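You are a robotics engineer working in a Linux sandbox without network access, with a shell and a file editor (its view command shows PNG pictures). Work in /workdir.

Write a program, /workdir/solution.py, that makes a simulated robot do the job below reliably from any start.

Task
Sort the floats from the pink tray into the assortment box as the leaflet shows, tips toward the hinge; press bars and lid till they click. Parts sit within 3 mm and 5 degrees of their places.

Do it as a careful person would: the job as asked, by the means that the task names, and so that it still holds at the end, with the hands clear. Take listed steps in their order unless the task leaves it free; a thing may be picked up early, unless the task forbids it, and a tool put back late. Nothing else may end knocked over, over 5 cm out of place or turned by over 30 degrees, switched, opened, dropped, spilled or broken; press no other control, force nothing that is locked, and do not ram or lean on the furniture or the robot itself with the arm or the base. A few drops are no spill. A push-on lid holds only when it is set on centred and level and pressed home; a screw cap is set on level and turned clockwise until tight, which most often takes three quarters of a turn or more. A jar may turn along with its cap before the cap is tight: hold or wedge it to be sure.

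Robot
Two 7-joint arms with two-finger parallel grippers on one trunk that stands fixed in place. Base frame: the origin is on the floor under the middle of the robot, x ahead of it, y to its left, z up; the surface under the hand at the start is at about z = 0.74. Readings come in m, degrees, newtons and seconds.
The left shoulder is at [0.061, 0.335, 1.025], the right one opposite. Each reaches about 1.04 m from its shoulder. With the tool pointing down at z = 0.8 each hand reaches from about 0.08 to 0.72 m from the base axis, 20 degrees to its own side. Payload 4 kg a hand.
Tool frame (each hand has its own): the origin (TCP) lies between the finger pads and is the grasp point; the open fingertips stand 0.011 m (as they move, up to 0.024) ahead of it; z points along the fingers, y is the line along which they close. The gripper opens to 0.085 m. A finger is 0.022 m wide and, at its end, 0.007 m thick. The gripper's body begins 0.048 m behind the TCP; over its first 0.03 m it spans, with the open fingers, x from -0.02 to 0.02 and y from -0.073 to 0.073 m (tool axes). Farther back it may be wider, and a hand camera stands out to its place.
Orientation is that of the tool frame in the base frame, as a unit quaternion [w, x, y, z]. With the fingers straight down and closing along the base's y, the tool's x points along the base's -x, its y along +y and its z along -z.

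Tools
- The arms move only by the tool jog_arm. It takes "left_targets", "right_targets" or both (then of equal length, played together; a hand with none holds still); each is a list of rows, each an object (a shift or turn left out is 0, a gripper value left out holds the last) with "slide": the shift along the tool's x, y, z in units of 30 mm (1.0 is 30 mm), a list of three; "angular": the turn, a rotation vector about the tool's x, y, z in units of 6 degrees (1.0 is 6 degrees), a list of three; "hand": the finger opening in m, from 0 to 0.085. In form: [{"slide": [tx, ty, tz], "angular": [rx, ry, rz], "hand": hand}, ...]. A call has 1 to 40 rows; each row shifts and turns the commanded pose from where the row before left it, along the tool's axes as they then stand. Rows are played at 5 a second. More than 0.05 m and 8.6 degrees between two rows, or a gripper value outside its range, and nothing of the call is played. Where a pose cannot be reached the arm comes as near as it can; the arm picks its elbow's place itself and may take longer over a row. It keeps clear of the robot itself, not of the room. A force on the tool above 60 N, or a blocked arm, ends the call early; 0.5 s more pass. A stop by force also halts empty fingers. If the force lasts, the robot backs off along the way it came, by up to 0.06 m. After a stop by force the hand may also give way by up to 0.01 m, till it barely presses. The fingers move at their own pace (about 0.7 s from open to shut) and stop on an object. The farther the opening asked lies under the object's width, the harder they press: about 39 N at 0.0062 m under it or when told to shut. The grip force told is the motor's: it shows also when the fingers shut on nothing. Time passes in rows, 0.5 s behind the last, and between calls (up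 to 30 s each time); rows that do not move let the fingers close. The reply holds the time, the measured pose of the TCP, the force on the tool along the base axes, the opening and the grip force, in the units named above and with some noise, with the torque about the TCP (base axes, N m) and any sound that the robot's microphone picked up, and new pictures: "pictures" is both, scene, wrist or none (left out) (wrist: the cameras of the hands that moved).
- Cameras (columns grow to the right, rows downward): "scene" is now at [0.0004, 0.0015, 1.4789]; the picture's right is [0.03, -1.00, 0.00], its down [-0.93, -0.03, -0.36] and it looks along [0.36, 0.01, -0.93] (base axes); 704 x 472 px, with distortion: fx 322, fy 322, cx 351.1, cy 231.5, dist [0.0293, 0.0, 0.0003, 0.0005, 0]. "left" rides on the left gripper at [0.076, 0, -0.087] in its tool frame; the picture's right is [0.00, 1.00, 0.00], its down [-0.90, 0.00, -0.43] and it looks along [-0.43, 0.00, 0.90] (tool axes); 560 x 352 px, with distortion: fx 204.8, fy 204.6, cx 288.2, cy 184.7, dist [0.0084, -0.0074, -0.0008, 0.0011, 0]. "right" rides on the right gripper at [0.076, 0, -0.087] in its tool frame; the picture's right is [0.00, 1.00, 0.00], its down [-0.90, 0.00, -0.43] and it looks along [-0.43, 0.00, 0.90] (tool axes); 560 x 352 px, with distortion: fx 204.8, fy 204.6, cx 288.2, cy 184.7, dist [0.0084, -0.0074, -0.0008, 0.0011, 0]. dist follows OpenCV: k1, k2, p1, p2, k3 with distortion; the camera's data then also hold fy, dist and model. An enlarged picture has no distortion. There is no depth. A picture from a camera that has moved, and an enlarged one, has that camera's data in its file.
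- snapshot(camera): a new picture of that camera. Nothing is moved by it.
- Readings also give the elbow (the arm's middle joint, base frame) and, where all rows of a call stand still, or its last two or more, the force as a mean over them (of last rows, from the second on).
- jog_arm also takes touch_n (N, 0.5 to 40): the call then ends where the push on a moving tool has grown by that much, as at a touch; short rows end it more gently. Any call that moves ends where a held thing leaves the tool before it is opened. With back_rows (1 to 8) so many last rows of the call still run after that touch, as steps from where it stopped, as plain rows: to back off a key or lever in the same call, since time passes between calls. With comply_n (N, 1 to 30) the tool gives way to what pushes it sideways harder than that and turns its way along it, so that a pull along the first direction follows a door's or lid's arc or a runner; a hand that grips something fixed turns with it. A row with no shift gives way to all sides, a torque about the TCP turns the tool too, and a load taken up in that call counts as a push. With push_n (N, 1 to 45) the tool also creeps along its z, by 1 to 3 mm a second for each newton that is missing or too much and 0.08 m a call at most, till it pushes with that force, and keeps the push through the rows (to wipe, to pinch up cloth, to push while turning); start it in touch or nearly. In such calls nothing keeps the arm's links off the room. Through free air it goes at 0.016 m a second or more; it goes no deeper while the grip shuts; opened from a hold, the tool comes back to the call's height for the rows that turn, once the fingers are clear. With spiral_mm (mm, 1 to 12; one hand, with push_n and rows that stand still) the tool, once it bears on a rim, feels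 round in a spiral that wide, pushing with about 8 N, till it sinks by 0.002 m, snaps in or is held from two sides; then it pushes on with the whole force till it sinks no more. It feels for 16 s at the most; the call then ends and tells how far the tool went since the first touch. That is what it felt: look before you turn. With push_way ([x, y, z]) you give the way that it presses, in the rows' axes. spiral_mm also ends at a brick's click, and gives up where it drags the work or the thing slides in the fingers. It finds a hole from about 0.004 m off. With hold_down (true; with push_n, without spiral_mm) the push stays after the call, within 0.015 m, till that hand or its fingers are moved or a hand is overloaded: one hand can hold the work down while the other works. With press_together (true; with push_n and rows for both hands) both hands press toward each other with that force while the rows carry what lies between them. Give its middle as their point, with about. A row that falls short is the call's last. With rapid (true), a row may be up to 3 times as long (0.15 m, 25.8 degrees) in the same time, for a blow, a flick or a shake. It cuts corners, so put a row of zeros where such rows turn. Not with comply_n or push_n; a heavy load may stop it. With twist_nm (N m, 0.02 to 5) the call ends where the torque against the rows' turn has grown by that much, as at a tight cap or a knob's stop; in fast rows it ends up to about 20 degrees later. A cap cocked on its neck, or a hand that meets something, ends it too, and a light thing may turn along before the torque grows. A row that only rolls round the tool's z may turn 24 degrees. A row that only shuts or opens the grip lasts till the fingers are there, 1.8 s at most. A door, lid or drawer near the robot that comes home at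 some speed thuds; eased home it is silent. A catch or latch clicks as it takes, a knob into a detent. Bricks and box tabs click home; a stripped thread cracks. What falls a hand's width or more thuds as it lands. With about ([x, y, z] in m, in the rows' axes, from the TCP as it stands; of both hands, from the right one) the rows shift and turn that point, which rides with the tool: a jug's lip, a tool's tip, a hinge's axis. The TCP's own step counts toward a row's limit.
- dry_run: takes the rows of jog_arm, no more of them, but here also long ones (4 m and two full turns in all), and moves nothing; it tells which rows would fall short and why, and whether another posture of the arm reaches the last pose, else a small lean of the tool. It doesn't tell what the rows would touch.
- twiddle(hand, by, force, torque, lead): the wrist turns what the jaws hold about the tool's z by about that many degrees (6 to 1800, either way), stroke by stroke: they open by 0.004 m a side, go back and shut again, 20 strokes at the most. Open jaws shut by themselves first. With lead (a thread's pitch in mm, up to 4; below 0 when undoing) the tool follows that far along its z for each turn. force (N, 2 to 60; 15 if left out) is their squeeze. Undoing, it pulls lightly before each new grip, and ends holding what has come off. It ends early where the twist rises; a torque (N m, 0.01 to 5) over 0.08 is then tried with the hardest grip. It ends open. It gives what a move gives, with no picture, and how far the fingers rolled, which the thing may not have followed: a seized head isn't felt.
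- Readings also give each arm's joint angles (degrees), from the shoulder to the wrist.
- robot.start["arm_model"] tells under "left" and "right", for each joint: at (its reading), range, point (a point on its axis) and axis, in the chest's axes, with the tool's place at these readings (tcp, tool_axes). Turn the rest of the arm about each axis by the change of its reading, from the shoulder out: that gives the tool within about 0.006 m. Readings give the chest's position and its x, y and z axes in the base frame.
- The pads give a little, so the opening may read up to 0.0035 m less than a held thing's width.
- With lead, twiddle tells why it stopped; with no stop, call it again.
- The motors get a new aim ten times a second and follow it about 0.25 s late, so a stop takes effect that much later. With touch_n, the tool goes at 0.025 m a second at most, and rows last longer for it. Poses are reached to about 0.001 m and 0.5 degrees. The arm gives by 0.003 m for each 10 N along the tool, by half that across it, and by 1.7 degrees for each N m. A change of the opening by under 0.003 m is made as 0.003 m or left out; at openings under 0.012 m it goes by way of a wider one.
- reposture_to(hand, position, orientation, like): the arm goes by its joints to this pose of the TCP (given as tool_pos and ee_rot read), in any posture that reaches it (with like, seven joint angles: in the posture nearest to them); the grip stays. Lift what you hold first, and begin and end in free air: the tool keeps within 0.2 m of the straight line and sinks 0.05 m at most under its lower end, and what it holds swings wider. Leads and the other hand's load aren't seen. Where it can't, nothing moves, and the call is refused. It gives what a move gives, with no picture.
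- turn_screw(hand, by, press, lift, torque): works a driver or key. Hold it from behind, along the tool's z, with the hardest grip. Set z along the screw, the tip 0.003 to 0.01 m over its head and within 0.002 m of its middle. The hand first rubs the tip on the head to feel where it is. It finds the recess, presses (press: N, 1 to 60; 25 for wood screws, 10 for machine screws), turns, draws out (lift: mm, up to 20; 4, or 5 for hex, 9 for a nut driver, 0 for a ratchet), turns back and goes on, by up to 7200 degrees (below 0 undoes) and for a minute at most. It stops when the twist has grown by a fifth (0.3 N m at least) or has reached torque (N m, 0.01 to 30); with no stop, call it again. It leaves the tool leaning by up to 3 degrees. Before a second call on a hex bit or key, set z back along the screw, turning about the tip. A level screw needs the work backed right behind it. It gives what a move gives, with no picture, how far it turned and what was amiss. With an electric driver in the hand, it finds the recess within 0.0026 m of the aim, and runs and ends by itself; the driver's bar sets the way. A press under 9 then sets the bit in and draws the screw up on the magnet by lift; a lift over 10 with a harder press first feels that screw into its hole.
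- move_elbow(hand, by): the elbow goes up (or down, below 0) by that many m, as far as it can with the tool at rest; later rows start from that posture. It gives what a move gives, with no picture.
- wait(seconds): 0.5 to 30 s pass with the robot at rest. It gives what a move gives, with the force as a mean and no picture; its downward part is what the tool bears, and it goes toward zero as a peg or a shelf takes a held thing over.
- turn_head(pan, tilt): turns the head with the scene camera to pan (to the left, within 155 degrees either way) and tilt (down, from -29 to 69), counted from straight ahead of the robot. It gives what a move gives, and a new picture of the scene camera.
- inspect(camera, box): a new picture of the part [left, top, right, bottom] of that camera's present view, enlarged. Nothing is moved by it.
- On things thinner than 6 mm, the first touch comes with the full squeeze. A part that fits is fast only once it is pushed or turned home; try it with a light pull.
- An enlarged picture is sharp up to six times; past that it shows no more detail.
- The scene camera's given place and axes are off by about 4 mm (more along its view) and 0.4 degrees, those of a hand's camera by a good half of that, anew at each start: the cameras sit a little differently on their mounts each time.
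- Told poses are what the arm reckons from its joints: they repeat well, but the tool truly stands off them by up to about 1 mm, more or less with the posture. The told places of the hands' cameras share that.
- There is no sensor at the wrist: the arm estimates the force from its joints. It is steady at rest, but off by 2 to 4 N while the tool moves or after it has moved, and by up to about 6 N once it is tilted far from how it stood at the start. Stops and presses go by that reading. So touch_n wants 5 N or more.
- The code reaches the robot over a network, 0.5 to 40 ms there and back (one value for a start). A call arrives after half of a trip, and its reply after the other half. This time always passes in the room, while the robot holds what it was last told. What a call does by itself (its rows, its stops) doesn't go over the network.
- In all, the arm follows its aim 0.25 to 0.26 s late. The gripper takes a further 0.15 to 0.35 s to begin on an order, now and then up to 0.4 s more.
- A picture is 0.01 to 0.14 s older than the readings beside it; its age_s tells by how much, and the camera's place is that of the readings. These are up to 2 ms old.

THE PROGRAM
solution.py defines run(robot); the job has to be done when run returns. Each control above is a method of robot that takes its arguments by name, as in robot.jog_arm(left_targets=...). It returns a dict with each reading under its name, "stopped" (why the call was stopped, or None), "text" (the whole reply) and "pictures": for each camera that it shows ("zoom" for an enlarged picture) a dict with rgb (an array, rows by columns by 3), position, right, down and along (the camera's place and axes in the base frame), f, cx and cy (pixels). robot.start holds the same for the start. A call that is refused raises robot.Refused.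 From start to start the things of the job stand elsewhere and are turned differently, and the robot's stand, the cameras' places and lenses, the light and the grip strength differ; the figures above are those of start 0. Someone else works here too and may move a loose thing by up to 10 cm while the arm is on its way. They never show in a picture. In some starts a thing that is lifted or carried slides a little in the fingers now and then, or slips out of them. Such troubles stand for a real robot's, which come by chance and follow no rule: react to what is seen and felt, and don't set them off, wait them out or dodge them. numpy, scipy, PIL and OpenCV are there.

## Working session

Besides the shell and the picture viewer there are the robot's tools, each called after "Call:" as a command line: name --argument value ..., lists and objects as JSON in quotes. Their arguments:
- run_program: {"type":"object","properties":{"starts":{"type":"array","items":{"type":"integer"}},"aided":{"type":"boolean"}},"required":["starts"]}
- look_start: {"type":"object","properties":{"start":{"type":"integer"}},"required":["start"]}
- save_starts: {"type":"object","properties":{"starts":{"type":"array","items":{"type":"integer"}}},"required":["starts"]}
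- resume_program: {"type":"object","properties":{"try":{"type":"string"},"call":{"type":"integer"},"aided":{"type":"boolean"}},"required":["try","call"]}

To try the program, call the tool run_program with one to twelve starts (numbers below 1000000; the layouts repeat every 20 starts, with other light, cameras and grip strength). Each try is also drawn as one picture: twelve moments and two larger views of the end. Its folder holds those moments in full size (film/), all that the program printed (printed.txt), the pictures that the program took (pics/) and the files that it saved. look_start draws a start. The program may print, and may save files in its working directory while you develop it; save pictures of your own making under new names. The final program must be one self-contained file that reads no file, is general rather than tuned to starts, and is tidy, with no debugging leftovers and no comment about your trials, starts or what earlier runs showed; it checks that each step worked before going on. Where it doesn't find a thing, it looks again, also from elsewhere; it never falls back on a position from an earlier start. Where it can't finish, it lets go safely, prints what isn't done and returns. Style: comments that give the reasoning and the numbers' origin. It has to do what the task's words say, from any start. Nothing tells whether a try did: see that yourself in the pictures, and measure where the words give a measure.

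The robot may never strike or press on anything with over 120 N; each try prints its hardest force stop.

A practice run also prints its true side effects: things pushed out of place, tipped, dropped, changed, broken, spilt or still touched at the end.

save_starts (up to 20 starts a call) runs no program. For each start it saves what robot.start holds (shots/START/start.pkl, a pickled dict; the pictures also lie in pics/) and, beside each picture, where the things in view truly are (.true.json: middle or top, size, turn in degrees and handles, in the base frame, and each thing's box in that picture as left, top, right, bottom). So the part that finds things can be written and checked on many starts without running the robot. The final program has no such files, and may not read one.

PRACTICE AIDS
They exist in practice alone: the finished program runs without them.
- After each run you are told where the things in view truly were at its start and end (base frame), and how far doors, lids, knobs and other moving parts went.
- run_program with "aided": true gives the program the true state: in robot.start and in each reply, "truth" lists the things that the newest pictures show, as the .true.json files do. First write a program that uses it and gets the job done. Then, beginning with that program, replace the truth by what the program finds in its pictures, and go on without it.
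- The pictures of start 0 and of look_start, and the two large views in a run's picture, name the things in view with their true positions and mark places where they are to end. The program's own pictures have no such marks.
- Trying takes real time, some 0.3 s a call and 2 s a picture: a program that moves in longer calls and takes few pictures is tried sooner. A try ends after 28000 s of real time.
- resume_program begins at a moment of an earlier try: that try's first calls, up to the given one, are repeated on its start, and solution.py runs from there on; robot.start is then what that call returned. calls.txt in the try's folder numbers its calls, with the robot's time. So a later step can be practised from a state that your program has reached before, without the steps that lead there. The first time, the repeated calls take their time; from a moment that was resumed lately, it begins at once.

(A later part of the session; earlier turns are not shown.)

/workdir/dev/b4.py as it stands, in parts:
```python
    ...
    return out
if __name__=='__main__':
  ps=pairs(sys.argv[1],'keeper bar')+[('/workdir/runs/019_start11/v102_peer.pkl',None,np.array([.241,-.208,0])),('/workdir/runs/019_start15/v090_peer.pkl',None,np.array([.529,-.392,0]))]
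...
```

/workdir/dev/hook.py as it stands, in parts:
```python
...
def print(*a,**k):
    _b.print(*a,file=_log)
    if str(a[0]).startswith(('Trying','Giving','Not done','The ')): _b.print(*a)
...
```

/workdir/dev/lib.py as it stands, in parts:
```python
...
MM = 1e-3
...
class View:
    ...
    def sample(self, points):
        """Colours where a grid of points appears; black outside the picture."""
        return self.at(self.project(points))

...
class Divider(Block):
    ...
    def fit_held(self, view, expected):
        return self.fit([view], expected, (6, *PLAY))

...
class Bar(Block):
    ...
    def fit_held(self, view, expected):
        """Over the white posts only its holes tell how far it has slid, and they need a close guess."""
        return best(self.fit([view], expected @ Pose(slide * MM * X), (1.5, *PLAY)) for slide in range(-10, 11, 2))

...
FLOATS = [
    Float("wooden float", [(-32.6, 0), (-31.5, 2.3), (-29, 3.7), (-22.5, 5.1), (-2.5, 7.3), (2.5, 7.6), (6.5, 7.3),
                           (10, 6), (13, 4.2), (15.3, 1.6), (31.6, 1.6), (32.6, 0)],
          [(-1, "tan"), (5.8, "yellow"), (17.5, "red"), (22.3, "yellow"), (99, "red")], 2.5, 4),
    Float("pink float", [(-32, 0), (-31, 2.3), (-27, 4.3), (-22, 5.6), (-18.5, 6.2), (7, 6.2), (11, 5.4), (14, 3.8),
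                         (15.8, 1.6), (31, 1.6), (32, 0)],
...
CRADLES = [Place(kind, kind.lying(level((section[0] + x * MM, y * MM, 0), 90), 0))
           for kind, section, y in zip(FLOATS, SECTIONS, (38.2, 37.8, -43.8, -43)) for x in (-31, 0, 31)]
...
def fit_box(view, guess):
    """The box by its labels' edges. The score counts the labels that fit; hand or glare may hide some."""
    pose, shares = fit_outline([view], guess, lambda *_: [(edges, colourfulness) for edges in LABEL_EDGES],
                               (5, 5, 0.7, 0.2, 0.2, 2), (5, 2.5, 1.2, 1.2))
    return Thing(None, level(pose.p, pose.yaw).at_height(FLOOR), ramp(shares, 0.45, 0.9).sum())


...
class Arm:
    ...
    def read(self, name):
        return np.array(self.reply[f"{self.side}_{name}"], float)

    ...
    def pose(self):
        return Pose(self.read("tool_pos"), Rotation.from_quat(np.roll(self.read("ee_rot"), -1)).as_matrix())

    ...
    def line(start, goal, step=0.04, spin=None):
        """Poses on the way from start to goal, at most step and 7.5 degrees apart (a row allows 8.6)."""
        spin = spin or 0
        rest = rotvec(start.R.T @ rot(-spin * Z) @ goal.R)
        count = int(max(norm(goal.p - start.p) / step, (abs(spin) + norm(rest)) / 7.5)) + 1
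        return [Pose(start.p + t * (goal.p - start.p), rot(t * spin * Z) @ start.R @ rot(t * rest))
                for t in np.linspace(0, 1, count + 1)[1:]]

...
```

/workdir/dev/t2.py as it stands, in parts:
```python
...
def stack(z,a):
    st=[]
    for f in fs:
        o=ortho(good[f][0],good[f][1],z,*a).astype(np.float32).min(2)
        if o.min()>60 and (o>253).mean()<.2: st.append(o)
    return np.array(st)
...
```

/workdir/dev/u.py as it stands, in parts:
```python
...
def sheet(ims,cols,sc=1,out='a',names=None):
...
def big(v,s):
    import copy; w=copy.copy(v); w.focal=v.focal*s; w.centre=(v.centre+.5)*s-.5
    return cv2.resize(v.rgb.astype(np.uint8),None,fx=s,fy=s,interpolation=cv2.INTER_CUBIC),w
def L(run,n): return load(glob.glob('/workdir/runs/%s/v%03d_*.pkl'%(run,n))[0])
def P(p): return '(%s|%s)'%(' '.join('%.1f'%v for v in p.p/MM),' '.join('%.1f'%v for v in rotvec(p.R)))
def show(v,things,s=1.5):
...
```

```bash
cd /workdir && grep -h "chk orange" runs/023_*/log.txt | awk '{print $4,$5,$6,$8,$9,"|",$11,$12,$15}' | tr -d '()' | awk '{print}' | head -70
```

```text
0.1 1.1 0.0|0.0 -0.2 0.95 | 1.0 0.8 0.1
1.3 0.7 0.0|-0.0 -4.3 0.93 | 2.1 0.5 -4.8
0.3 0.6 0.0|-0.0 3.8 0.93 | 0.9 0.4 3.2
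1.2 0.6 0.0|-0.0 -4.1 0.94 | 2.1 0.5 -4.7
-0.3 1.3 0.0|0.0 0.8 0.94 | 1.0 0.8 0.1
-0.2 1.3 0.0|-0.0 0.6 0.93 | 1.0 0.8 0.1
0.2 0.9 0.0|0.0 3.7 0.93 | 0.8 0.5 3.1
-0.2 1.2 -0.0|0.0 0.8 0.93 | 1.3 1.5 0.4
-0.3 0.2 0.0|0.0 0.2 0.92 | 1.0 0.3 -0.6
0.1 1.5 0.0|0.0 4.2 0.94 | 1.0 0.8 4.1
1.1 0.5 0.0|-0.0 -8.1 0.92 | 1.7 0.4 -7.9
0.6 1.1 0.0|0.0 2.2 0.92 | 1.6 1.1 2.1
0.2 1.6 0.0|-0.0 4.2 0.94 | 1.0 0.8 4.1
0.5 1.2 0.0|-0.0 2.1 0.92 | 1.6 1.1 2.1
0.1 1.4 0.0|-0.0 4.3 0.93 | 1.1 0.7 4.2
1.1 0.4 0.0|-0.0 -8.0 0.92 | 1.8 0.3 -7.8
0.5 1.0 0.0|-0.0 2.1 0.92 | 1.7 1.0 2.2
-0.2 1.5 0.0|0.0 6.4 0.93 | 0.1 2.0 6.0
1.5 0.9 0.0|0.0 1.2 0.92 | 1.8 1.4 1.0
0.9 1.1 0.0|0.0 3.5 0.93 | 1.4 1.2 4.0
-0.2 1.6 0.0|0.0 6.5 0.94 | 0.1 2.0 6.0
1.3 1.0 0.0|-0.0 1.2 0.92 | 1.8 1.4 1.0
0.8 1.2 0.0|-0.0 3.7 0.93 | 1.4 1.2 4.0
0.9 0.5 0.0|0.0 0.8 0.94 | 2.0 0.6 0.2
1.7 0.2 0.0|-0.0 0.0 0.93 | 2.8 0.2 0.2
0.8 0.4 -0.0|0.0 0.6 0.93 | 2.0 0.6 0.2
1.6 0.3 0.0|0.0 0.3 0.93 | 2.8 0.2 0.2
1.2 1.3 0.0|-0.0 3.7 0.93 | 2.6 0.9 4.2
1.2 0.6 0.0|0.0 1.5 0.93 | 2.1 0.5 1.3
2.3 1.3 0.0|-0.0 0.3 0.94 | 3.0 1.1 0.3
0.7 0.2 0.0|0.0 0.2 0.93 | 1.7 -0.0 0.3
1.7 -0.2 0.0|0.0 2.0 0.93 | 2.7 -0.3 1.9
1.8 -0.4 0.0|0.0 -4.1 0.91 | 2.3 -0.6 -4.1
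0.8 -0.9 0.0|0.0 -8.0 0.91 | 1.8 -1.8 -8.1
1.6 -0.2 0.0|-0.0 2.0 0.94 | 2.7 -0.3 1.9
1.7 -0.4 0.0|-0.0 -3.9 0.90 | 2.3 -0.6 -4.1
0.7 -1.0 0.0|-0.0 -7.9 0.91 | 1.8 -1.8 -8.1
1.4 -0.2 0.0|-0.0 2.2 0.93 | 1.9 -0.4 2.2
1.8 1.0 0.0|-0.0 -4.0 0.92 | 1.8 0.3 -3.8
-0.4 0.9 0.0|-0.0 0.4 0.91 | 0.6 0.2 0.2
1.1 1.0 0.0|-0.0 -0.7 0.90 | 0.7 0.2 -1.7
1.2 0.8 0.0|-0.0 -1.1 0.90 | 1.8 1.1 -1.6
-0.3 1.2 0.0|-0.0 1.9 0.88 | -0.5 1.1 2.4
1.7 1.0 0.0|-0.0 -0.9 0.91 | 2.7 1.3 -0.9
-0.2 1.2 0.0|-0.0 2.7 0.86 | 0.1 1.4 2.1
2.3 1.2 0.0|-0.0 -1.1 0.89 | 2.5 1.2 -0.9
1.9 0.8 0.0|0.0 -0.4 0.90 | 2.7 1.3 -0.9
-0.3 1.0 0.0|0.0 2.6 0.87 | 0.1 1.4 2.1
2.3 1.2 0.0|-0.0 -1.6 0.88 | 2.5 1.2 -0.9
1.9 1.1 0.0|0.0 0.5 0.91 | 2.7 1.2 0.2
0.0 0.7 0.0|0.0 2.2 0.85 | 0.2 0.3 3.2
1.2 0.5 0.0|0.0 0.6 0.88 | 1.7 0.2 1.2
2.0 1.0 0.0|-0.0 0.5 0.90 | 2.7 1.2 0.2
0.0 0.7 0.0|0.0 2.1 0.85 | 0.2 0.3 3.2
1.3 0.5 0.0|-0.0 0.4 0.88 | 1.6 0.2 1.2
1.2 -0.3 0.0|0.0 0.3 0.90 | 1.6 -0.6 0.0
-0.4 -0.1 -0.0|-0.0 1.1 0.87 | -0.0 -0.6 2.0
1.4 0.2 0.0|-0.0 0.6 0.90 | 1.3 -0.7 2.0
0.9 -0.0 0.0|0.0 -0.1 0.88 | 1.6 -0.7 0.1
-0.3 0.1 0.0|0.0 1.1 0.86 | -0.0 -0.6 2.1
1.4 0.3 0.0|0.0 0.8 0.88 | 2.4 -0.8 2.1
0.9 -0.0 0.0|-0.0 0.9 0.69 | 1.7 0.3 1.1
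-0.3 -0.0 0.0|-0.0 1.4 0.65 | 0.1 0.3 3.1
1.0 0.0 0.0|-0.0 2.6 0.67 | 1.5 0.2 3.1
3.5 0.3 0.0|-0.0 -2.4 0.90 | 4.1 0.6 -2.6
3.6 0.3 0.0|0.0 -2.2 0.91 | 4.1 0.6 -2.6
4.7 0.7 0.0|-0.0 -5.9 0.91 | 5.0 0.7 -5.7
5.0 0.4 0.0|0.0 -6.3 0.91 | 5.1 0.6 -6.5
4.6 0.6 0.0|-0.0 -6.5 0.91 | 5.0 0.7 -6.8
4.6 0.1 0.0|0.0 -6.2 0.91 | 5.1 -0.3 -6.6
```

```bash
cd /workdir && ls runs/023_start13 | head -20; ls runs/023_start13/film; ls dev old pics | head -120
```

```text
calls.txt
film
film.png
log.txt
pics
printed.txt
solution.py
v001_calibrate.pkl
v002_calibrate.pkl
v003_scene.pkl
v004_scene.pkl
v005_scene.pkl
v006_view_box.pkl
v007_peer.pkl
v008_pick.pkl
v009_insert.pkl
v010_measure_load.pkl
v011_peer.pkl
v012_pick.pkl
v013_insert.pkl
00_0s.png
01_30s.png
02_68s.png
03_104s.png
04_133s.png
05_177s.png
06_254s.png
07_315s.png
08_397s.png
09_497s.png
10_683s.png
11_784s.png
dev:
b1.py
b2.py
b3.py
b4.py
b5.py
b6.py
b7.py
b8.py
b9.py
ba.py
base.py
collect.py
e1.py
e2.py
e3.py
e4.py
ecommon.py
good.pkl
he.pkl
hook.py
lib.py
lib_old.py
loads.pkl
mo.py
nofloat.py
sh.py
sl.py
stitch.py
t.py
t1.py
t2.py
t3.py
t4.py
t5.py
t6.py
t7.py
t8.py
t9.py
u.py
vis.py

old:
src1
src_0844

pics:
a.png
b.png
g1_20.png
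g1_85.png
g2_20.png
g2_85.png
leaflet.png
m0.png
m1.png
```

View /workdir/runs/023_start13/film.png

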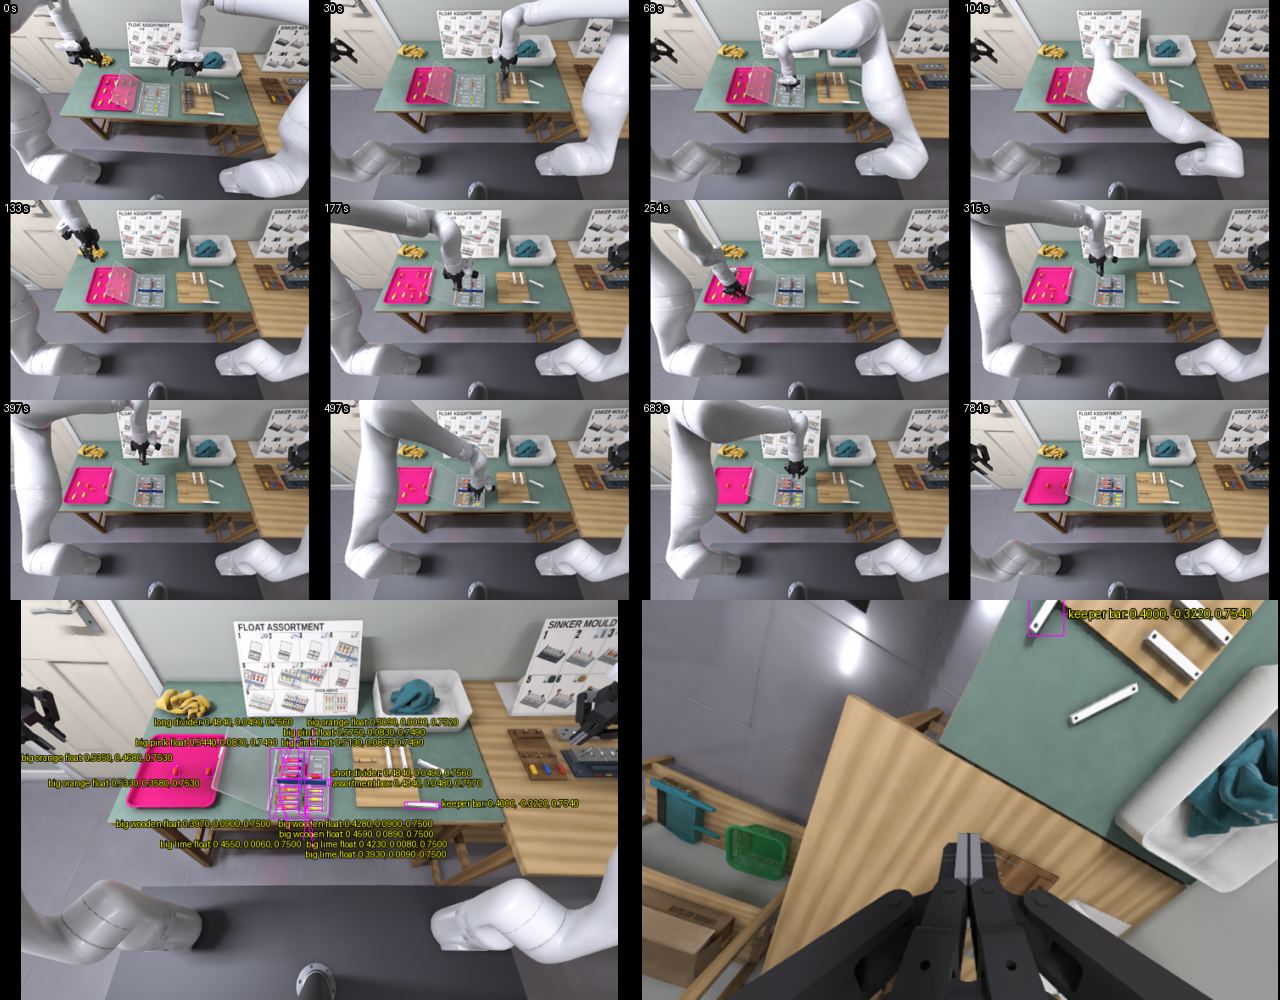

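```bash
cd /workdir && cat > dev/c1.py <<'E'
from u import *
# rectified plan of box from view
def plan(v,box,x0,x1,y0,y1,z,s=8):
    j,i=np.meshgrid(np.arange(x0,x1,1/s),np.arange(y1,y0,-1/s))
    im=v.sample(box(np.stack([j,i,0*i+z],-1)*MM)).astype(np.uint8).copy()
    for y in range(int(np.ceil(y0/10))*10,int(y1),10):
        cv2.line(im,(0,int((y1-y)*s)),(12,int((y1-y)*s)),(0,255,255),1); cv2.putText(im,str(y),(14,int((y1-y)*s)+4),0,0.4,(0,0,255),1)
    for x in range(int(np.ceil(x0/10))*10,int(x1),10):
        cv2.line(im,(int((x-x0)*s),0),(int((x-x0)*s),10),(0,255,255),1); cv2.putText(im,str(x),(int((x-x0)*s)-8,22),0,0.4,(0,0,255),1)
    return im
if __name__=='__main__':
    a=L('023_start13',67); b=L('023_start13',69); c=L('023_start13',70)
    box=fit_box(a,a.box).pose
    sheet([plan(a,box,0,120,-90,0,6,6),big(b,1.3)[0],big(c,1.3)[0]],2)
E
cd dev && python3 c1.py
```

```text
(no output)
```

View /workdir/pics/a.png

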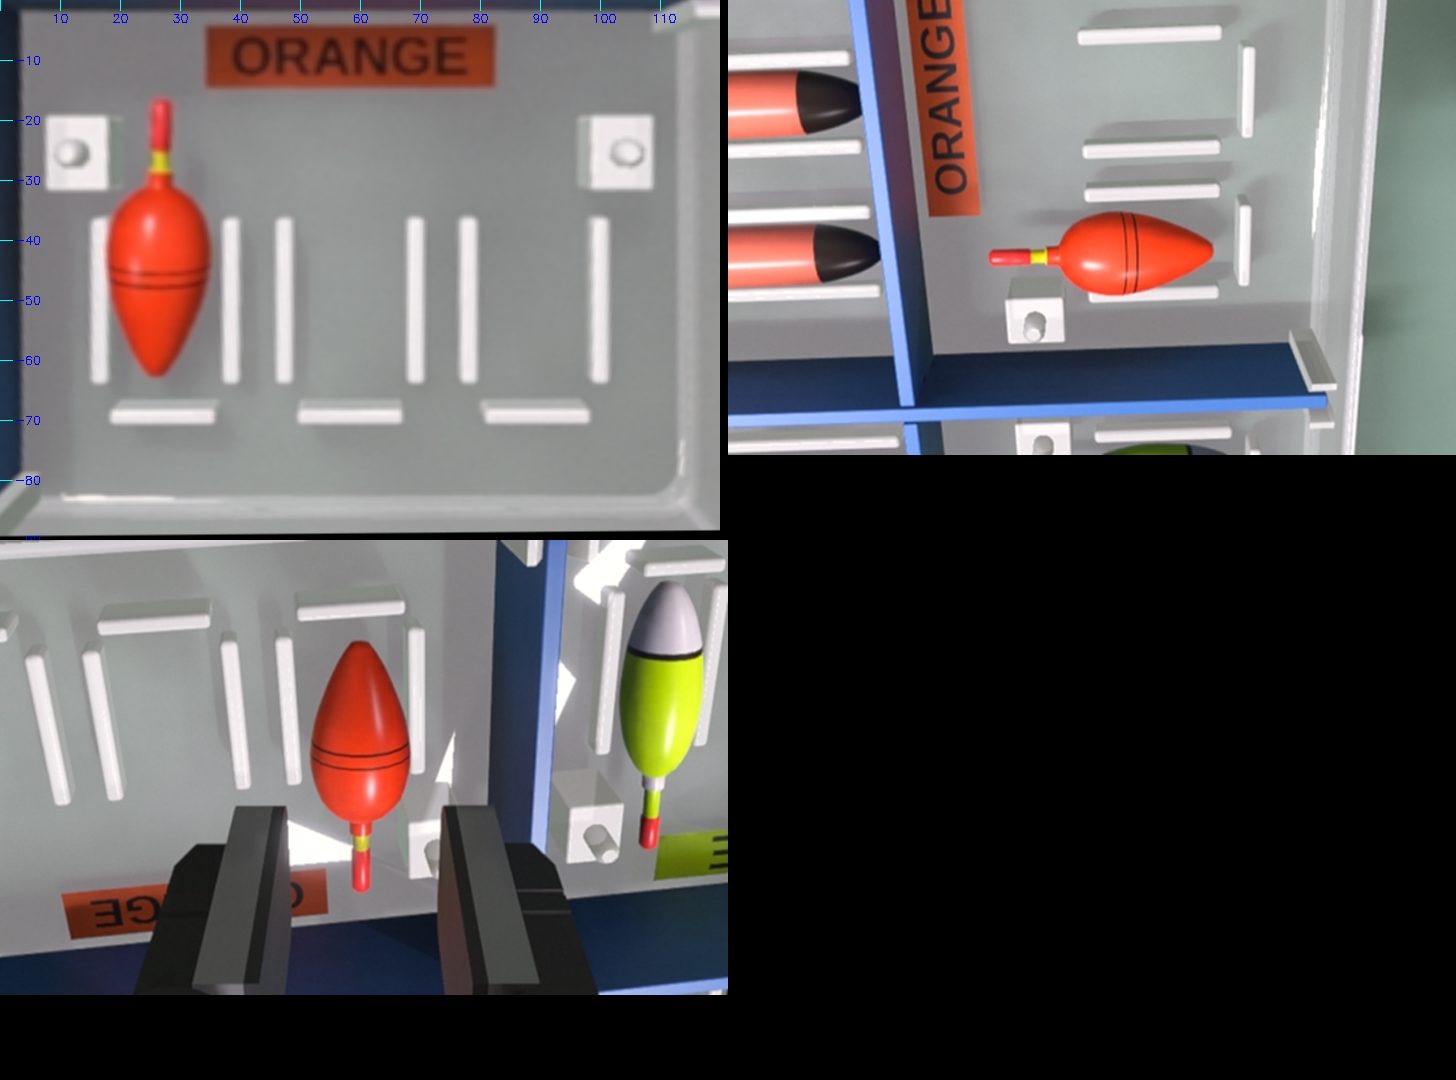

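View /workdir/pics/leaflet.png

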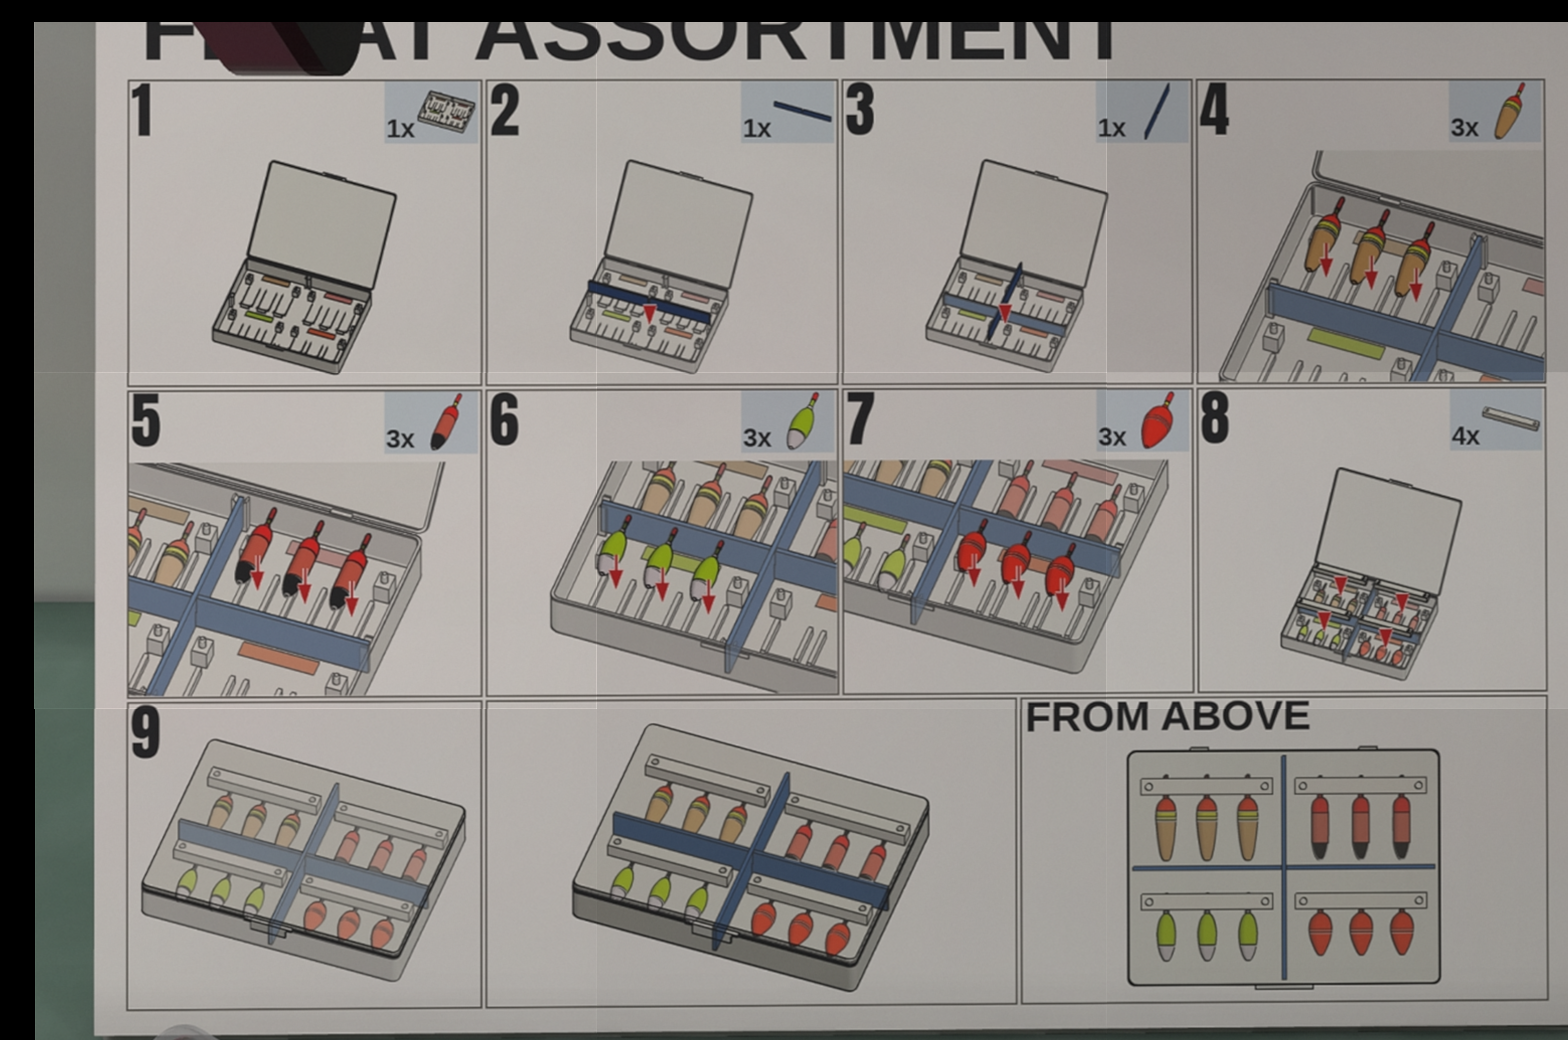

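```bash
cd /workdir && cat > dev/c2.py <<'E'
from u import *
im=cv2.imread('/workdir/pics/leaflet.png')[...,::-1].astype(np.float32)
from scipy.ndimage import map_coordinates, gaussian_filter
g=im.mean(-1)
# hole centres of bars as control points
H0={(-102.25,61.05):(1149,787),(-14.25,61.05):(1264,786),(14.25,61.05):(1303,786),(102.25,61.05):(1418,785),(-102.25,-25.45):(1149,902),(-14.25,-25.45):(1264,901),(14.25,-25.45):(1303,901),(102.25,-25.45):(1418,900)}
src=[];dst=[]
a=np.linspace(0,2*np.pi,40)
for k,(u,v) in H0.items():
    b=min((map_coordinates(g,[v+dv+r*np.sin(a),u+du+r*np.cos(a)],order=1).mean(),u+du,v+dv,r) for du in np.arange(-2,2.1,.1) for dv in np.arange(-2,2.1,.1) for r in (3,3.3,3.6))
    print(k,np.round(b,1)); src.append(k); dst.append(b[1:3])
A=np.linalg.lstsq(np.c_[src,np.ones(8)],np.array(dst),rcond=None)[0]; print(A, np.c_[src,np.ones(8)]@A-dst)
s=6
x,y=np.meshgrid(np.arange(-125,125,1/s),np.arange(98,-98,-1/s))
q=np.stack([x,y,x*0+1],-1)@A
o=cv2.remap(im,q.astype(np.float32),None,cv2.INTER_CUBIC)
o=np.clip(o*1.7,0,255).astype(np.uint8)
for pl in CRADLES:
    for sg in(1,-1):
        p=pl.pose(np.c_[pl.part.s,sg*pl.part.r,0*pl.part.r])/MM
        for t in p[::2]: cv2.circle(o,(int((t[0]+125)*s*16),int((98-t[1])*s*16)),12,(0,255,255),-1,cv2.LINE_AA,4)
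cv2.imwrite('/workdir/pics/a.png',o[...,::-1])
for pl in CRADLES:
    yy=np.arange(-6,6,.1)+ (pl.pose.p[1]-pl.part.half[0])/MM
    q=np.c_[yy*0+pl.pose.p[0]/MM,yy,yy*0+1]@A
    pr=map_coordinates(im.max(-1),[q[:,1],q[:,0]],order=3)
    print(pl.part.name,'mine butt %.1f'%((pl.pose.p[1]-pl.part.half[0])/MM),'dark line at',[round(yy[i],1) for i in range(1,len(yy)-1) if pr[i]<pr[i-1] and pr[i]<pr[i+1] and pr[i]<pr.max()-15])
E
cd dev && python3 c2.py
```

```text
(-102.25, 61.05) [  84.9 1148.4  786.5    3.6]
(-14.25, 61.05) [  83.8 1264.2  785.8    3.3]
(14.25, 61.05) [  82.9 1302.5  785.5    3.6]
(102.25, 61.05) [  81.8 1418.1  784.9    3.3]
(-102.25, -25.45) [  85.9 1148.6  901.6    3.6]
(-14.25, -25.45) [  83.2 1264.7  900.9    3.3]
(14.25, -25.45) [  84.3 1302.9  900.7    3.3]
(102.25, -25.45) [  82.7 1418.7  899.9    3.3]
[[   1.32   -0.01]
 [  -0.     -1.33]
 [1283.6   866.91]] [[-0.09  0.  ]
 [ 0.29 -0.01]
 [-0.39  0.06]
 [ 0.19 -0.05]
 [ 0.13  0.  ]
 [ 0.21 -0.01]
 [-0.36 -0.04]
 [ 0.02  0.05]]
wooden float mine butt 5.6 dark line at [np.float64(1.2), np.float64(5.7), np.float64(8.8), np.float64(11.2)]
wooden float mine butt 5.6 dark line at [np.float64(1.2), np.float64(5.6), np.float64(8.6), np.float64(10.5)]
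wooden float mine butt 5.6 dark line at [np.float64(1.1), np.float64(5.6), np.float64(8.5), np.float64(10.4)]
pink float mine butt 5.8 dark line at [np.float64(1.2), np.float64(7.6), np.float64(9.6), np.float64(10.9)]
pink float mine butt 5.8 dark line at [np.float64(1.3), np.float64(7.6), np.float64(9.4)]
pink float mine butt 5.8 dark line at [np.float64(1.3), np.float64(7.5), np.float64(9.2), np.float64(11.6)]
lime float mine butt -69.4 dark line at [np.float64(-69.8), np.float64(-66.1)]
lime float mine butt -69.4 dark line at [np.float64(-69.7), np.float64(-66.5), np.float64(-65.1)]
lime float mine butt -69.4 dark line at [np.float64(-69.7), np.float64(-66.7), np.float64(-65.3)]
orange float mine butt -66.2 dark line at [np.float64(-66.1)]
orange float mine butt -66.2 dark line at [np.float64(-66.0)]
orange float mine butt -66.2 dark line at [np.float64(-66.0)]
```

View /workdir/pics/a.png

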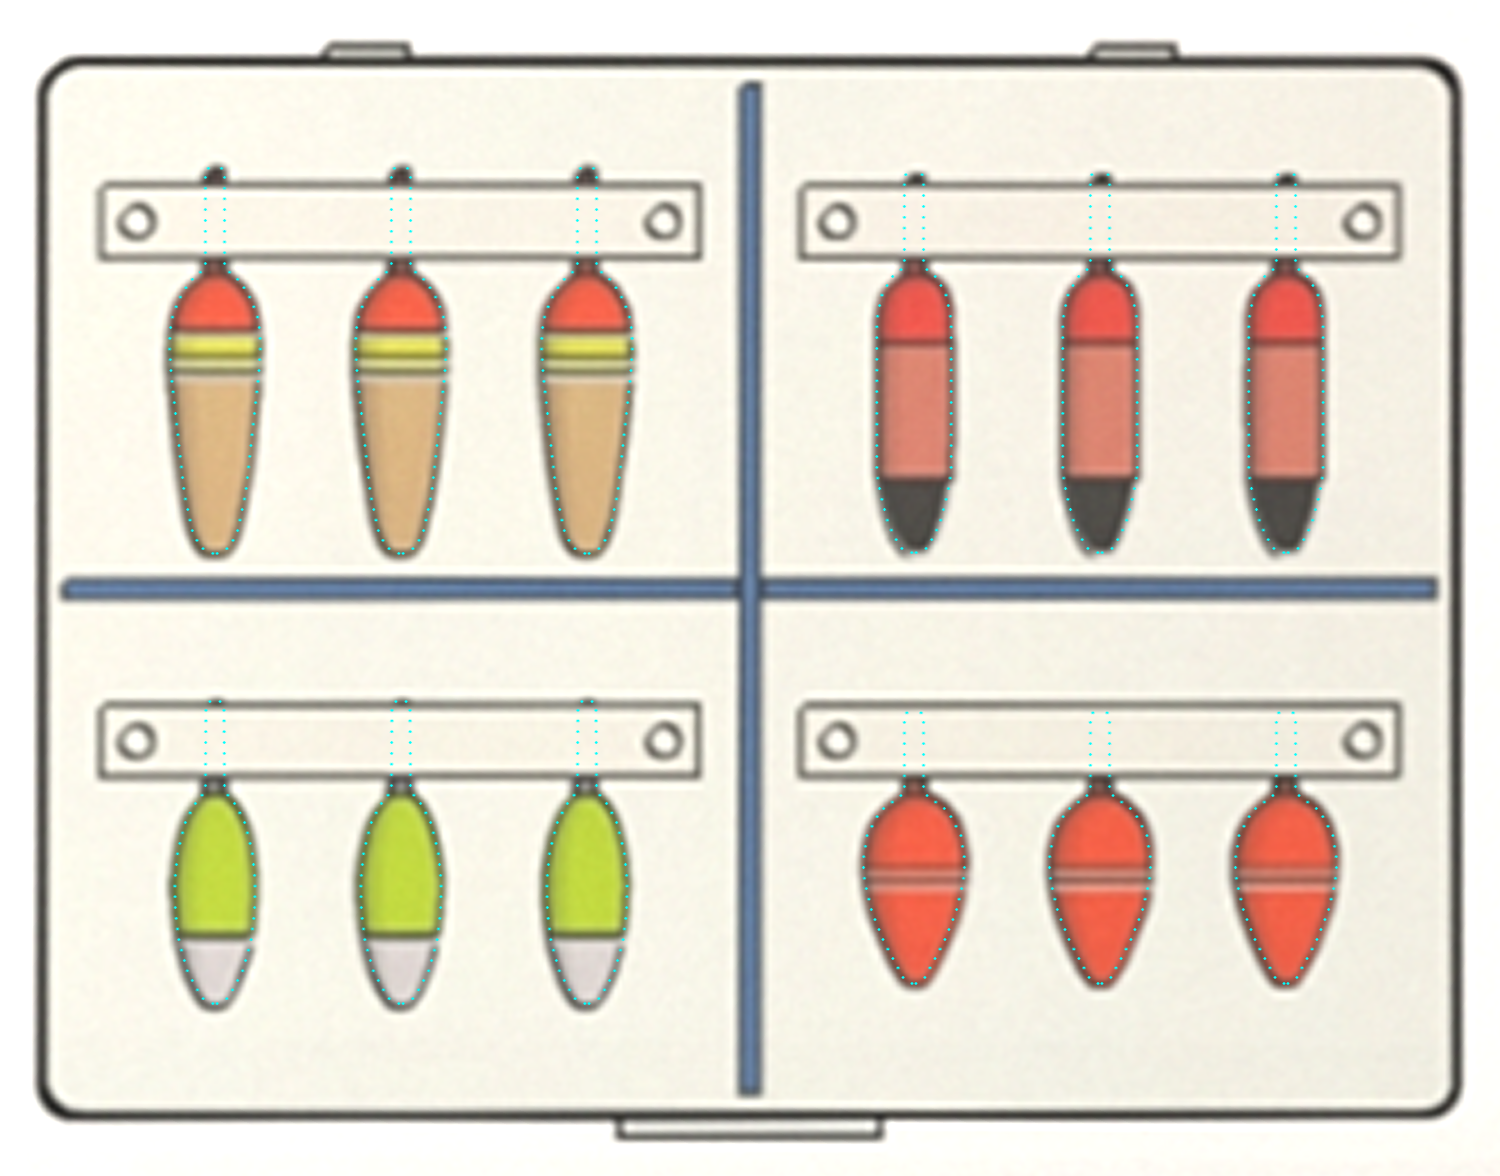

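```bash
cd /workdir && for r in 12 5 17 16; do echo == $r; grep "== install\|chk orange" runs/023_start$r/log.txt | sed -n '/install 11/,$p' | tr -d '()' | sed 's/|/ /g' | awk '/==/{printf "\n%s: ", $3; next}{printf "[%s %s %s] ", $12,$13,$17}'; echo; done; python3 -c "
import cv2,numpy as np
a=[cv2.imread('pics/%s.png'%n) for n in ('g1_20','g2_20')];print([i.shape for i in a])"
```

```text
== 12

11: [0.7 0.2 -1.7] 
12: [1.8 1.1 -1.6] [-0.5 1.1 2.4] 
13: [2.7 1.3 -0.9] [0.1 1.4 2.1] [2.5 1.2 -0.9] 
13: [2.7 1.3 -0.9] [0.1 1.4 2.1] [2.5 1.2 -0.9] [2.7 1.2 0.2] [0.2 0.3 3.2] [1.7 0.2 1.2] 
11: [2.7 1.2 0.2] [0.2 0.3 3.2] [1.6 0.2 1.2] [1.6 -0.6 0.0] [-0.0 -0.6 2.0] [1.3 -0.7 2.0] 
14: 
15: [1.6 -0.7 0.1] [-0.0 -0.6 2.1] [2.4 -0.8 2.1] 
16: 
17: [1.7 0.3 1.1] [0.1 0.3 3.1] [1.5 0.2 3.1] 
== 5

11: [1.1 0.2 2.1] 
12: [1.2 1.0 6.3] [0.4 0.0 -0.7] 
11: [1.2 1.0 6.3] [0.3 0.0 -0.7] [2.1 1.1 0.2] [1.3 0.1 0.2] 
13: [2.2 1.0 1.3] [0.4 1.0 3.3] [1.6 0.0 1.3] 
12: [2.2 1.0 1.3] [0.4 1.0 3.3] [1.5 0.0 1.3] [1.2 1.0 -8.7] [0.4 1.0 -0.7] [0.5 0.0 0.3] 
11: [1.2 1.0 -8.6] [0.4 1.0 -0.6] [0.6 -0.0 0.4] 
11: [2.2 1.0 -6.6] [1.4 -0.0 0.4] [1.7 -1.0 1.4] 
11: [1.3 0.8 -6.4] [0.6 -0.2 0.6] [0.9 -1.2 1.6] 
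11: [1.4 0.7 -5.3] [0.8 -0.3 0.7] [1.2 -0.3 0.7] 
14: 
15: 
15: [1.5 0.5 -5.0] [1.1 -0.5 1.0] [1.6 -0.5 1.0] [2.4 0.7 -5.2] [1.8 -0.3 0.7] [2.2 -1.3 0.7] 
16: 
17: 
17: [1.5 -0.4 -4.2] [0.9 -1.4 0.8] [2.4 -1.4 0.8] 
17: [1.5 -0.4 -4.1] [0.9 -1.4 0.8] [2.4 -1.4 0.8] 
17: [1.5 -0.4 -4.1] [0.9 -1.4 0.8] [2.4 -1.4 0.8] [2.4 -0.3 -4.2] [1.9 -0.3 0.8] [2.3 -1.3 0.8] 
== 17

11: [1.5 0.5 -0.2] 
12: [2.5 0.4 -6.1] [0.8 0.5 2.9] 
11: [2.5 0.4 -6.1] [0.9 0.5 2.9] 
11: [2.5 0.4 -6.1] [0.8 0.5 2.8] 
11: [2.6 1.3 -5.0] [1.0 0.4 3.0] 
13: [3.5 1.4 -5.2] [0.8 1.5 2.8] [2.0 0.4 -0.2] 
12: [3.5 1.4 -5.2] [0.8 1.5 2.8] [2.1 0.4 -0.2] [3.6 1.4 -5.1] [1.8 0.4 0.8] [1.1 -0.6 -3.1] 
13: [3.6 1.4 -5.1] [1.8 0.4 0.9] [1.1 -0.6 -3.1] [3.4 0.6 -4.4] [0.6 0.7 1.6] [1.6 -0.4 0.6] 
14: 
9: 
3: 
15: [2.3 0.7 -4.5] [0.4 -0.2 2.5] [0.5 -0.3 1.5] 
16: 
17: [3.3 0.6 -5.5] [0.4 -0.3 3.5] [1.5 -0.4 1.5] 
11: [3.4 0.5 -5.4] [0.6 -0.4 3.6] [1.7 -0.5 1.6] 
11: [3.3 0.6 -5.5] [0.4 -0.3 3.5] [1.5 -0.4 1.5] 
== 16

11: [1.2 0.2 -0.6] 
12: [1.5 0.9 -0.2] [1.5 -1.2 -0.2] 
13: [1.4 -0.1 -0.1] [1.6 -1.3 0.9] [2.8 -1.5 0.9] 
13: [1.4 -0.1 -0.2] [1.5 -1.3 0.8] [2.7 -1.5 0.8] [1.4 -0.0 -0.3] [2.6 0.7 0.7] [0.8 0.8 0.7] 
12: [1.3 0.0 -0.3] [2.5 0.8 0.7] [0.6 0.8 0.7] [1.3 0.0 -0.4] [-0.7 -0.9 0.6] [1.4 -1.3 0.6] 
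14: 
15: [0.4 -0.0 -0.1] [-0.3 -0.1 0.9] [0.8 -1.3 -0.1] 
16: 
16: 
17: 
17: [1.4 -0.0 -0.3] [0.4 -1.1 0.7] [1.5 -1.3 -0.3] 
17: [1.4 -0.1 -0.2] [0.5 -1.1 0.8] [1.6 -1.4 -0.2] 
17: [1.4 -0.1 -0.2] [0.5 -1.2 0.8] [1.7 -1.4 -0.2] 
17: [1.4 -0.0 -0.3] [0.4 -1.1 0.7] [1.6 -1.3 -0.3] 
17: [1.4 -0.1 -0.2] [0.5 -1.1 0.8] [1.7 -1.4 -0.2] 
17: [1.4 -0.1 -0.2] [0.5 -1.2 0.8] [1.7 -1.4 -0.2] 
17: [1.4 -0.1 -0.2] [0.5 -1.1 0.8] [1.6 -1.4 -0.2] 
[(525, 750, 3), (525, 750, 3)]
```

View /workdir/pics/g1_20.png

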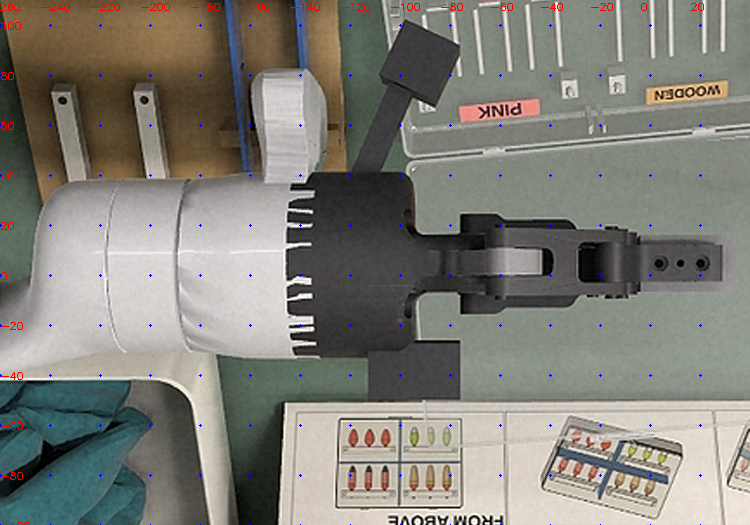

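```bash
cd /workdir && cat > dev/c3.py <<'E'
import re,glob,sys,numpy as np
np.set_printoptions(suppress=True,precision=2,linewidth=170)
from collections import defaultdict
D=defaultdict(list)
for r in glob.glob('/workdir/runs/%s*'%sys.argv[1]):
    t=open(r+'/log.txt').read()
    seen=set()
    for p in re.split(r'^(?===)',t,flags=re.M)[1:]:
        h=p.split()
        if h[1]!='install' or h[4]!='float' or h[2] in seen: continue
        seen.add(h[2])
        m=re.findall(r'chk %s float \((.*?)\) \S+(?: true \((.*?)\))?'%h[3],p)
        if m:
            a,b=[np.array(x.replace('|',' ').split() or [0]*6,float)[[0,1,5]] for x in m[-1]]
            D[h[3]].append(np.r_[a,b]); D[int(h[2])].append(np.r_[a,b])
for k,v in D.items():
    v=np.array(v)
    if isinstance(k,str) or len(sys.argv)>2: print(k,len(v),'mean',v.mean(0),'sd',v.std(0),'max',np.abs(v).max(0)[:3])
E
python3 dev/c3.py 023 1
```

```text
wooden 36 mean [ 0.8  -0.11  0.04  1.17 -0.19  0.25] sd [0.44 0.47 0.91 0.77 0.78 0.87] max [1.6 1.1 2.5]
2 12 mean [ 0.78 -0.07 -0.11  1.24 -0.18  0.04] sd [0.43 0.34 0.74 0.88 0.65 0.68] max [1.5 0.6 1.4]
3 12 mean [ 0.77 -0.15 -0.02  1.28 -0.2   0.22] sd [0.29 0.47 0.97 0.67 0.66 0.93] max [1.3 0.9 2.5]
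4 12 mean [ 0.87 -0.12  0.25  0.98 -0.19  0.49] sd [0.55 0.55 0.97 0.71 0.99 0.92] max [1.6 1.1 2.4]
pink 36 mean [ 0.14  0.   -0.23  0.03 -0.35  0.03] sd [0.65 0.52 0.45 0.81 0.74 0.51] max [1.6 1.1 1.5]
5 12 mean [ 0.1   0.12 -0.28 -0.1  -0.09 -0.17] sd [0.63 0.55 0.3  0.92 0.64 0.39] max [1.  1.1 0.6]
6 12 mean [ 0.17 -0.12 -0.26  0.23 -0.69  0.18] sd [0.61 0.45 0.36 0.66 0.71 0.41] max [1.2 0.9 1.1]
7 12 mean [ 0.17  0.01 -0.16 -0.03 -0.27  0.07] sd [0.71 0.51 0.62 0.8  0.73 0.64] max [1.6 0.9 1.5]
lime 36 mean [ 0.45  0.11 -0.03  0.49  0.06  0.32] sd [0.6  0.58 0.58 0.71 0.88 0.71] max [1.4 1.1 1.7]
8 12 mean [0.49 0.39 0.11 0.56 0.46 0.21] sd [0.44 0.57 0.61 0.67 0.84 0.6 ] max [1.4 1.1 1.7]
9 12 mean [ 0.49 -0.1  -0.02  0.55 -0.09  0.31] sd [0.69 0.55 0.5  0.77 0.92 0.63] max [1.4 0.9 1.2]
10 12 mean [ 0.37  0.03 -0.17  0.36 -0.18  0.43] sd [0.64 0.5  0.58 0.68 0.74 0.86] max [1.4 0.9 1. ]
orange 34 mean [0.63 0.43 0.07 1.07 0.06 0.41] sd [0.88 0.64 1.98 0.95 0.76 2.08] max [3.5 1.5 6.6]
11 12 mean [ 0.73  0.51 -0.04  1.2   0.17 -0.34] sd [1.01 0.45 0.98 1.1  0.52 1.24] max [3.5 1.1 2.4]
12 11 mean [ 0.35  0.41 -0.04  0.79  0.08  0.49] sd [0.77 0.66 1.82 0.73 0.68 1.5 ] max [1.4 1.2 3.8]
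13 11 mean [ 0.79  0.36  0.31  1.21 -0.06  1.14] sd [0.76 0.76 2.76 0.92 1.01 2.88] max [2.3 1.5 6.6]
```

View /workdir/pics/g2_20.png

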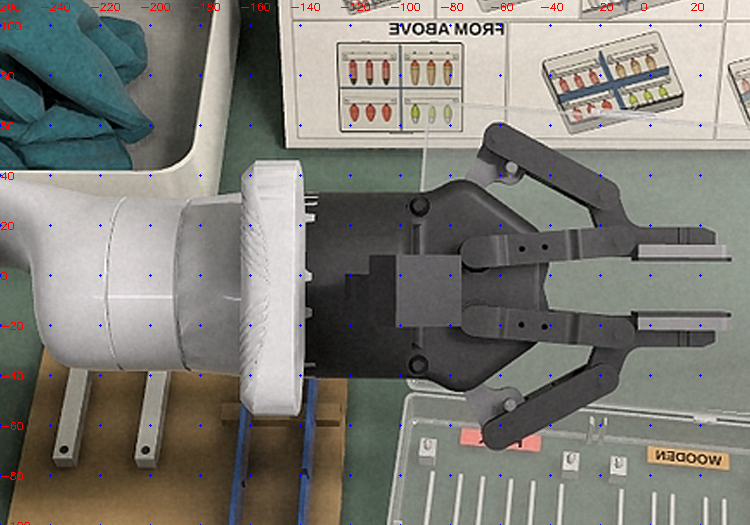

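```bash
cd /workdir/dev && cat > c4.py <<'E'
from u import *
for n in (64,65,66,67):
    v=L('023_start13',n)
    print(n,P(v.tool),[ (q['centre'],q['yaw']) for q in v.truth if 'orange' in q['name']], [(q['centre']) for q in v.truth if 'box' in q['name']])
v=L('023_start13',66)
f=FLOATS[3].fit_held(v,v.tool@v.held); print(P(f.pose),f.score)
sheet([show(v,[f],1.5)],1)
E
python3 c4.py; cd ..; grep -n "== install\|Trying" runs/023_start6/log.txt | tail -17
```

```text
64 (498.1 430.7 806.8|-120.5 -133.3 -0.2) [([0.535, 0.468, 0.753], -5.0), ([0.533, 0.358, 0.753], -15.0), ([0.5, 0.429, 0.753], -85.0)] [[0.483, 0.049, 0.757]]
65 (509.0 4.0 818.0|125.9 -128.6 0.2) [([0.535, 0.468, 0.753], -5.0), ([0.533, 0.358, 0.753], -15.0), ([0.509, 0.009, 0.798], 86.0)] [[0.483, 0.049, 0.757]]
66 (509.0 4.0 818.0|125.9 -128.6 0.2) [([0.535, 0.468, 0.753], -5.0), ([0.533, 0.358, 0.753], -15.0), ([0.509, 0.009, 0.798], 86.0)] [[0.483, 0.049, 0.757]]
67 (543.2 97.4 871.7|125.0 -129.4 -0.5) [([0.535, 0.468, 0.753], -5.0), ([0.533, 0.358, 0.753], -15.0), ([0.507, 0.009, 0.752], 85.0)] [[0.482, 0.049, 0.757]]
(509.3 9.4 798.1|5.7 -5.8 87.8) 0.6071916161287975
592:== install 12 orange float #371 real 846
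651:== install 12 orange float #402 real 913
674:== install 13 orange float #404 real 929
732:== install 14 keeper bar #440 real 998
807:== install 2 wooden float #478 real 1079
851:Trying again: the wooden float is not between the fingers.
852:== install 2 wooden float #498 real 1124
892:Trying again: the wooden float is not between the fingers.
893:== install 2 wooden float #513 real 1156
936:Trying again: the wooden float is not between the fingers.
937:== install 2 wooden float #530 real 1189
978:Trying again: the wooden float is not between the fingers.
979:== install 2 wooden float #545 real 1228
1043:== install 2 wooden float #564 real 1273
1084:Trying again: the wooden float is not between the fingers.
1085:== install 2 wooden float #579 real 1308
1128:Trying again: the wooden float is not between the fingers.
```

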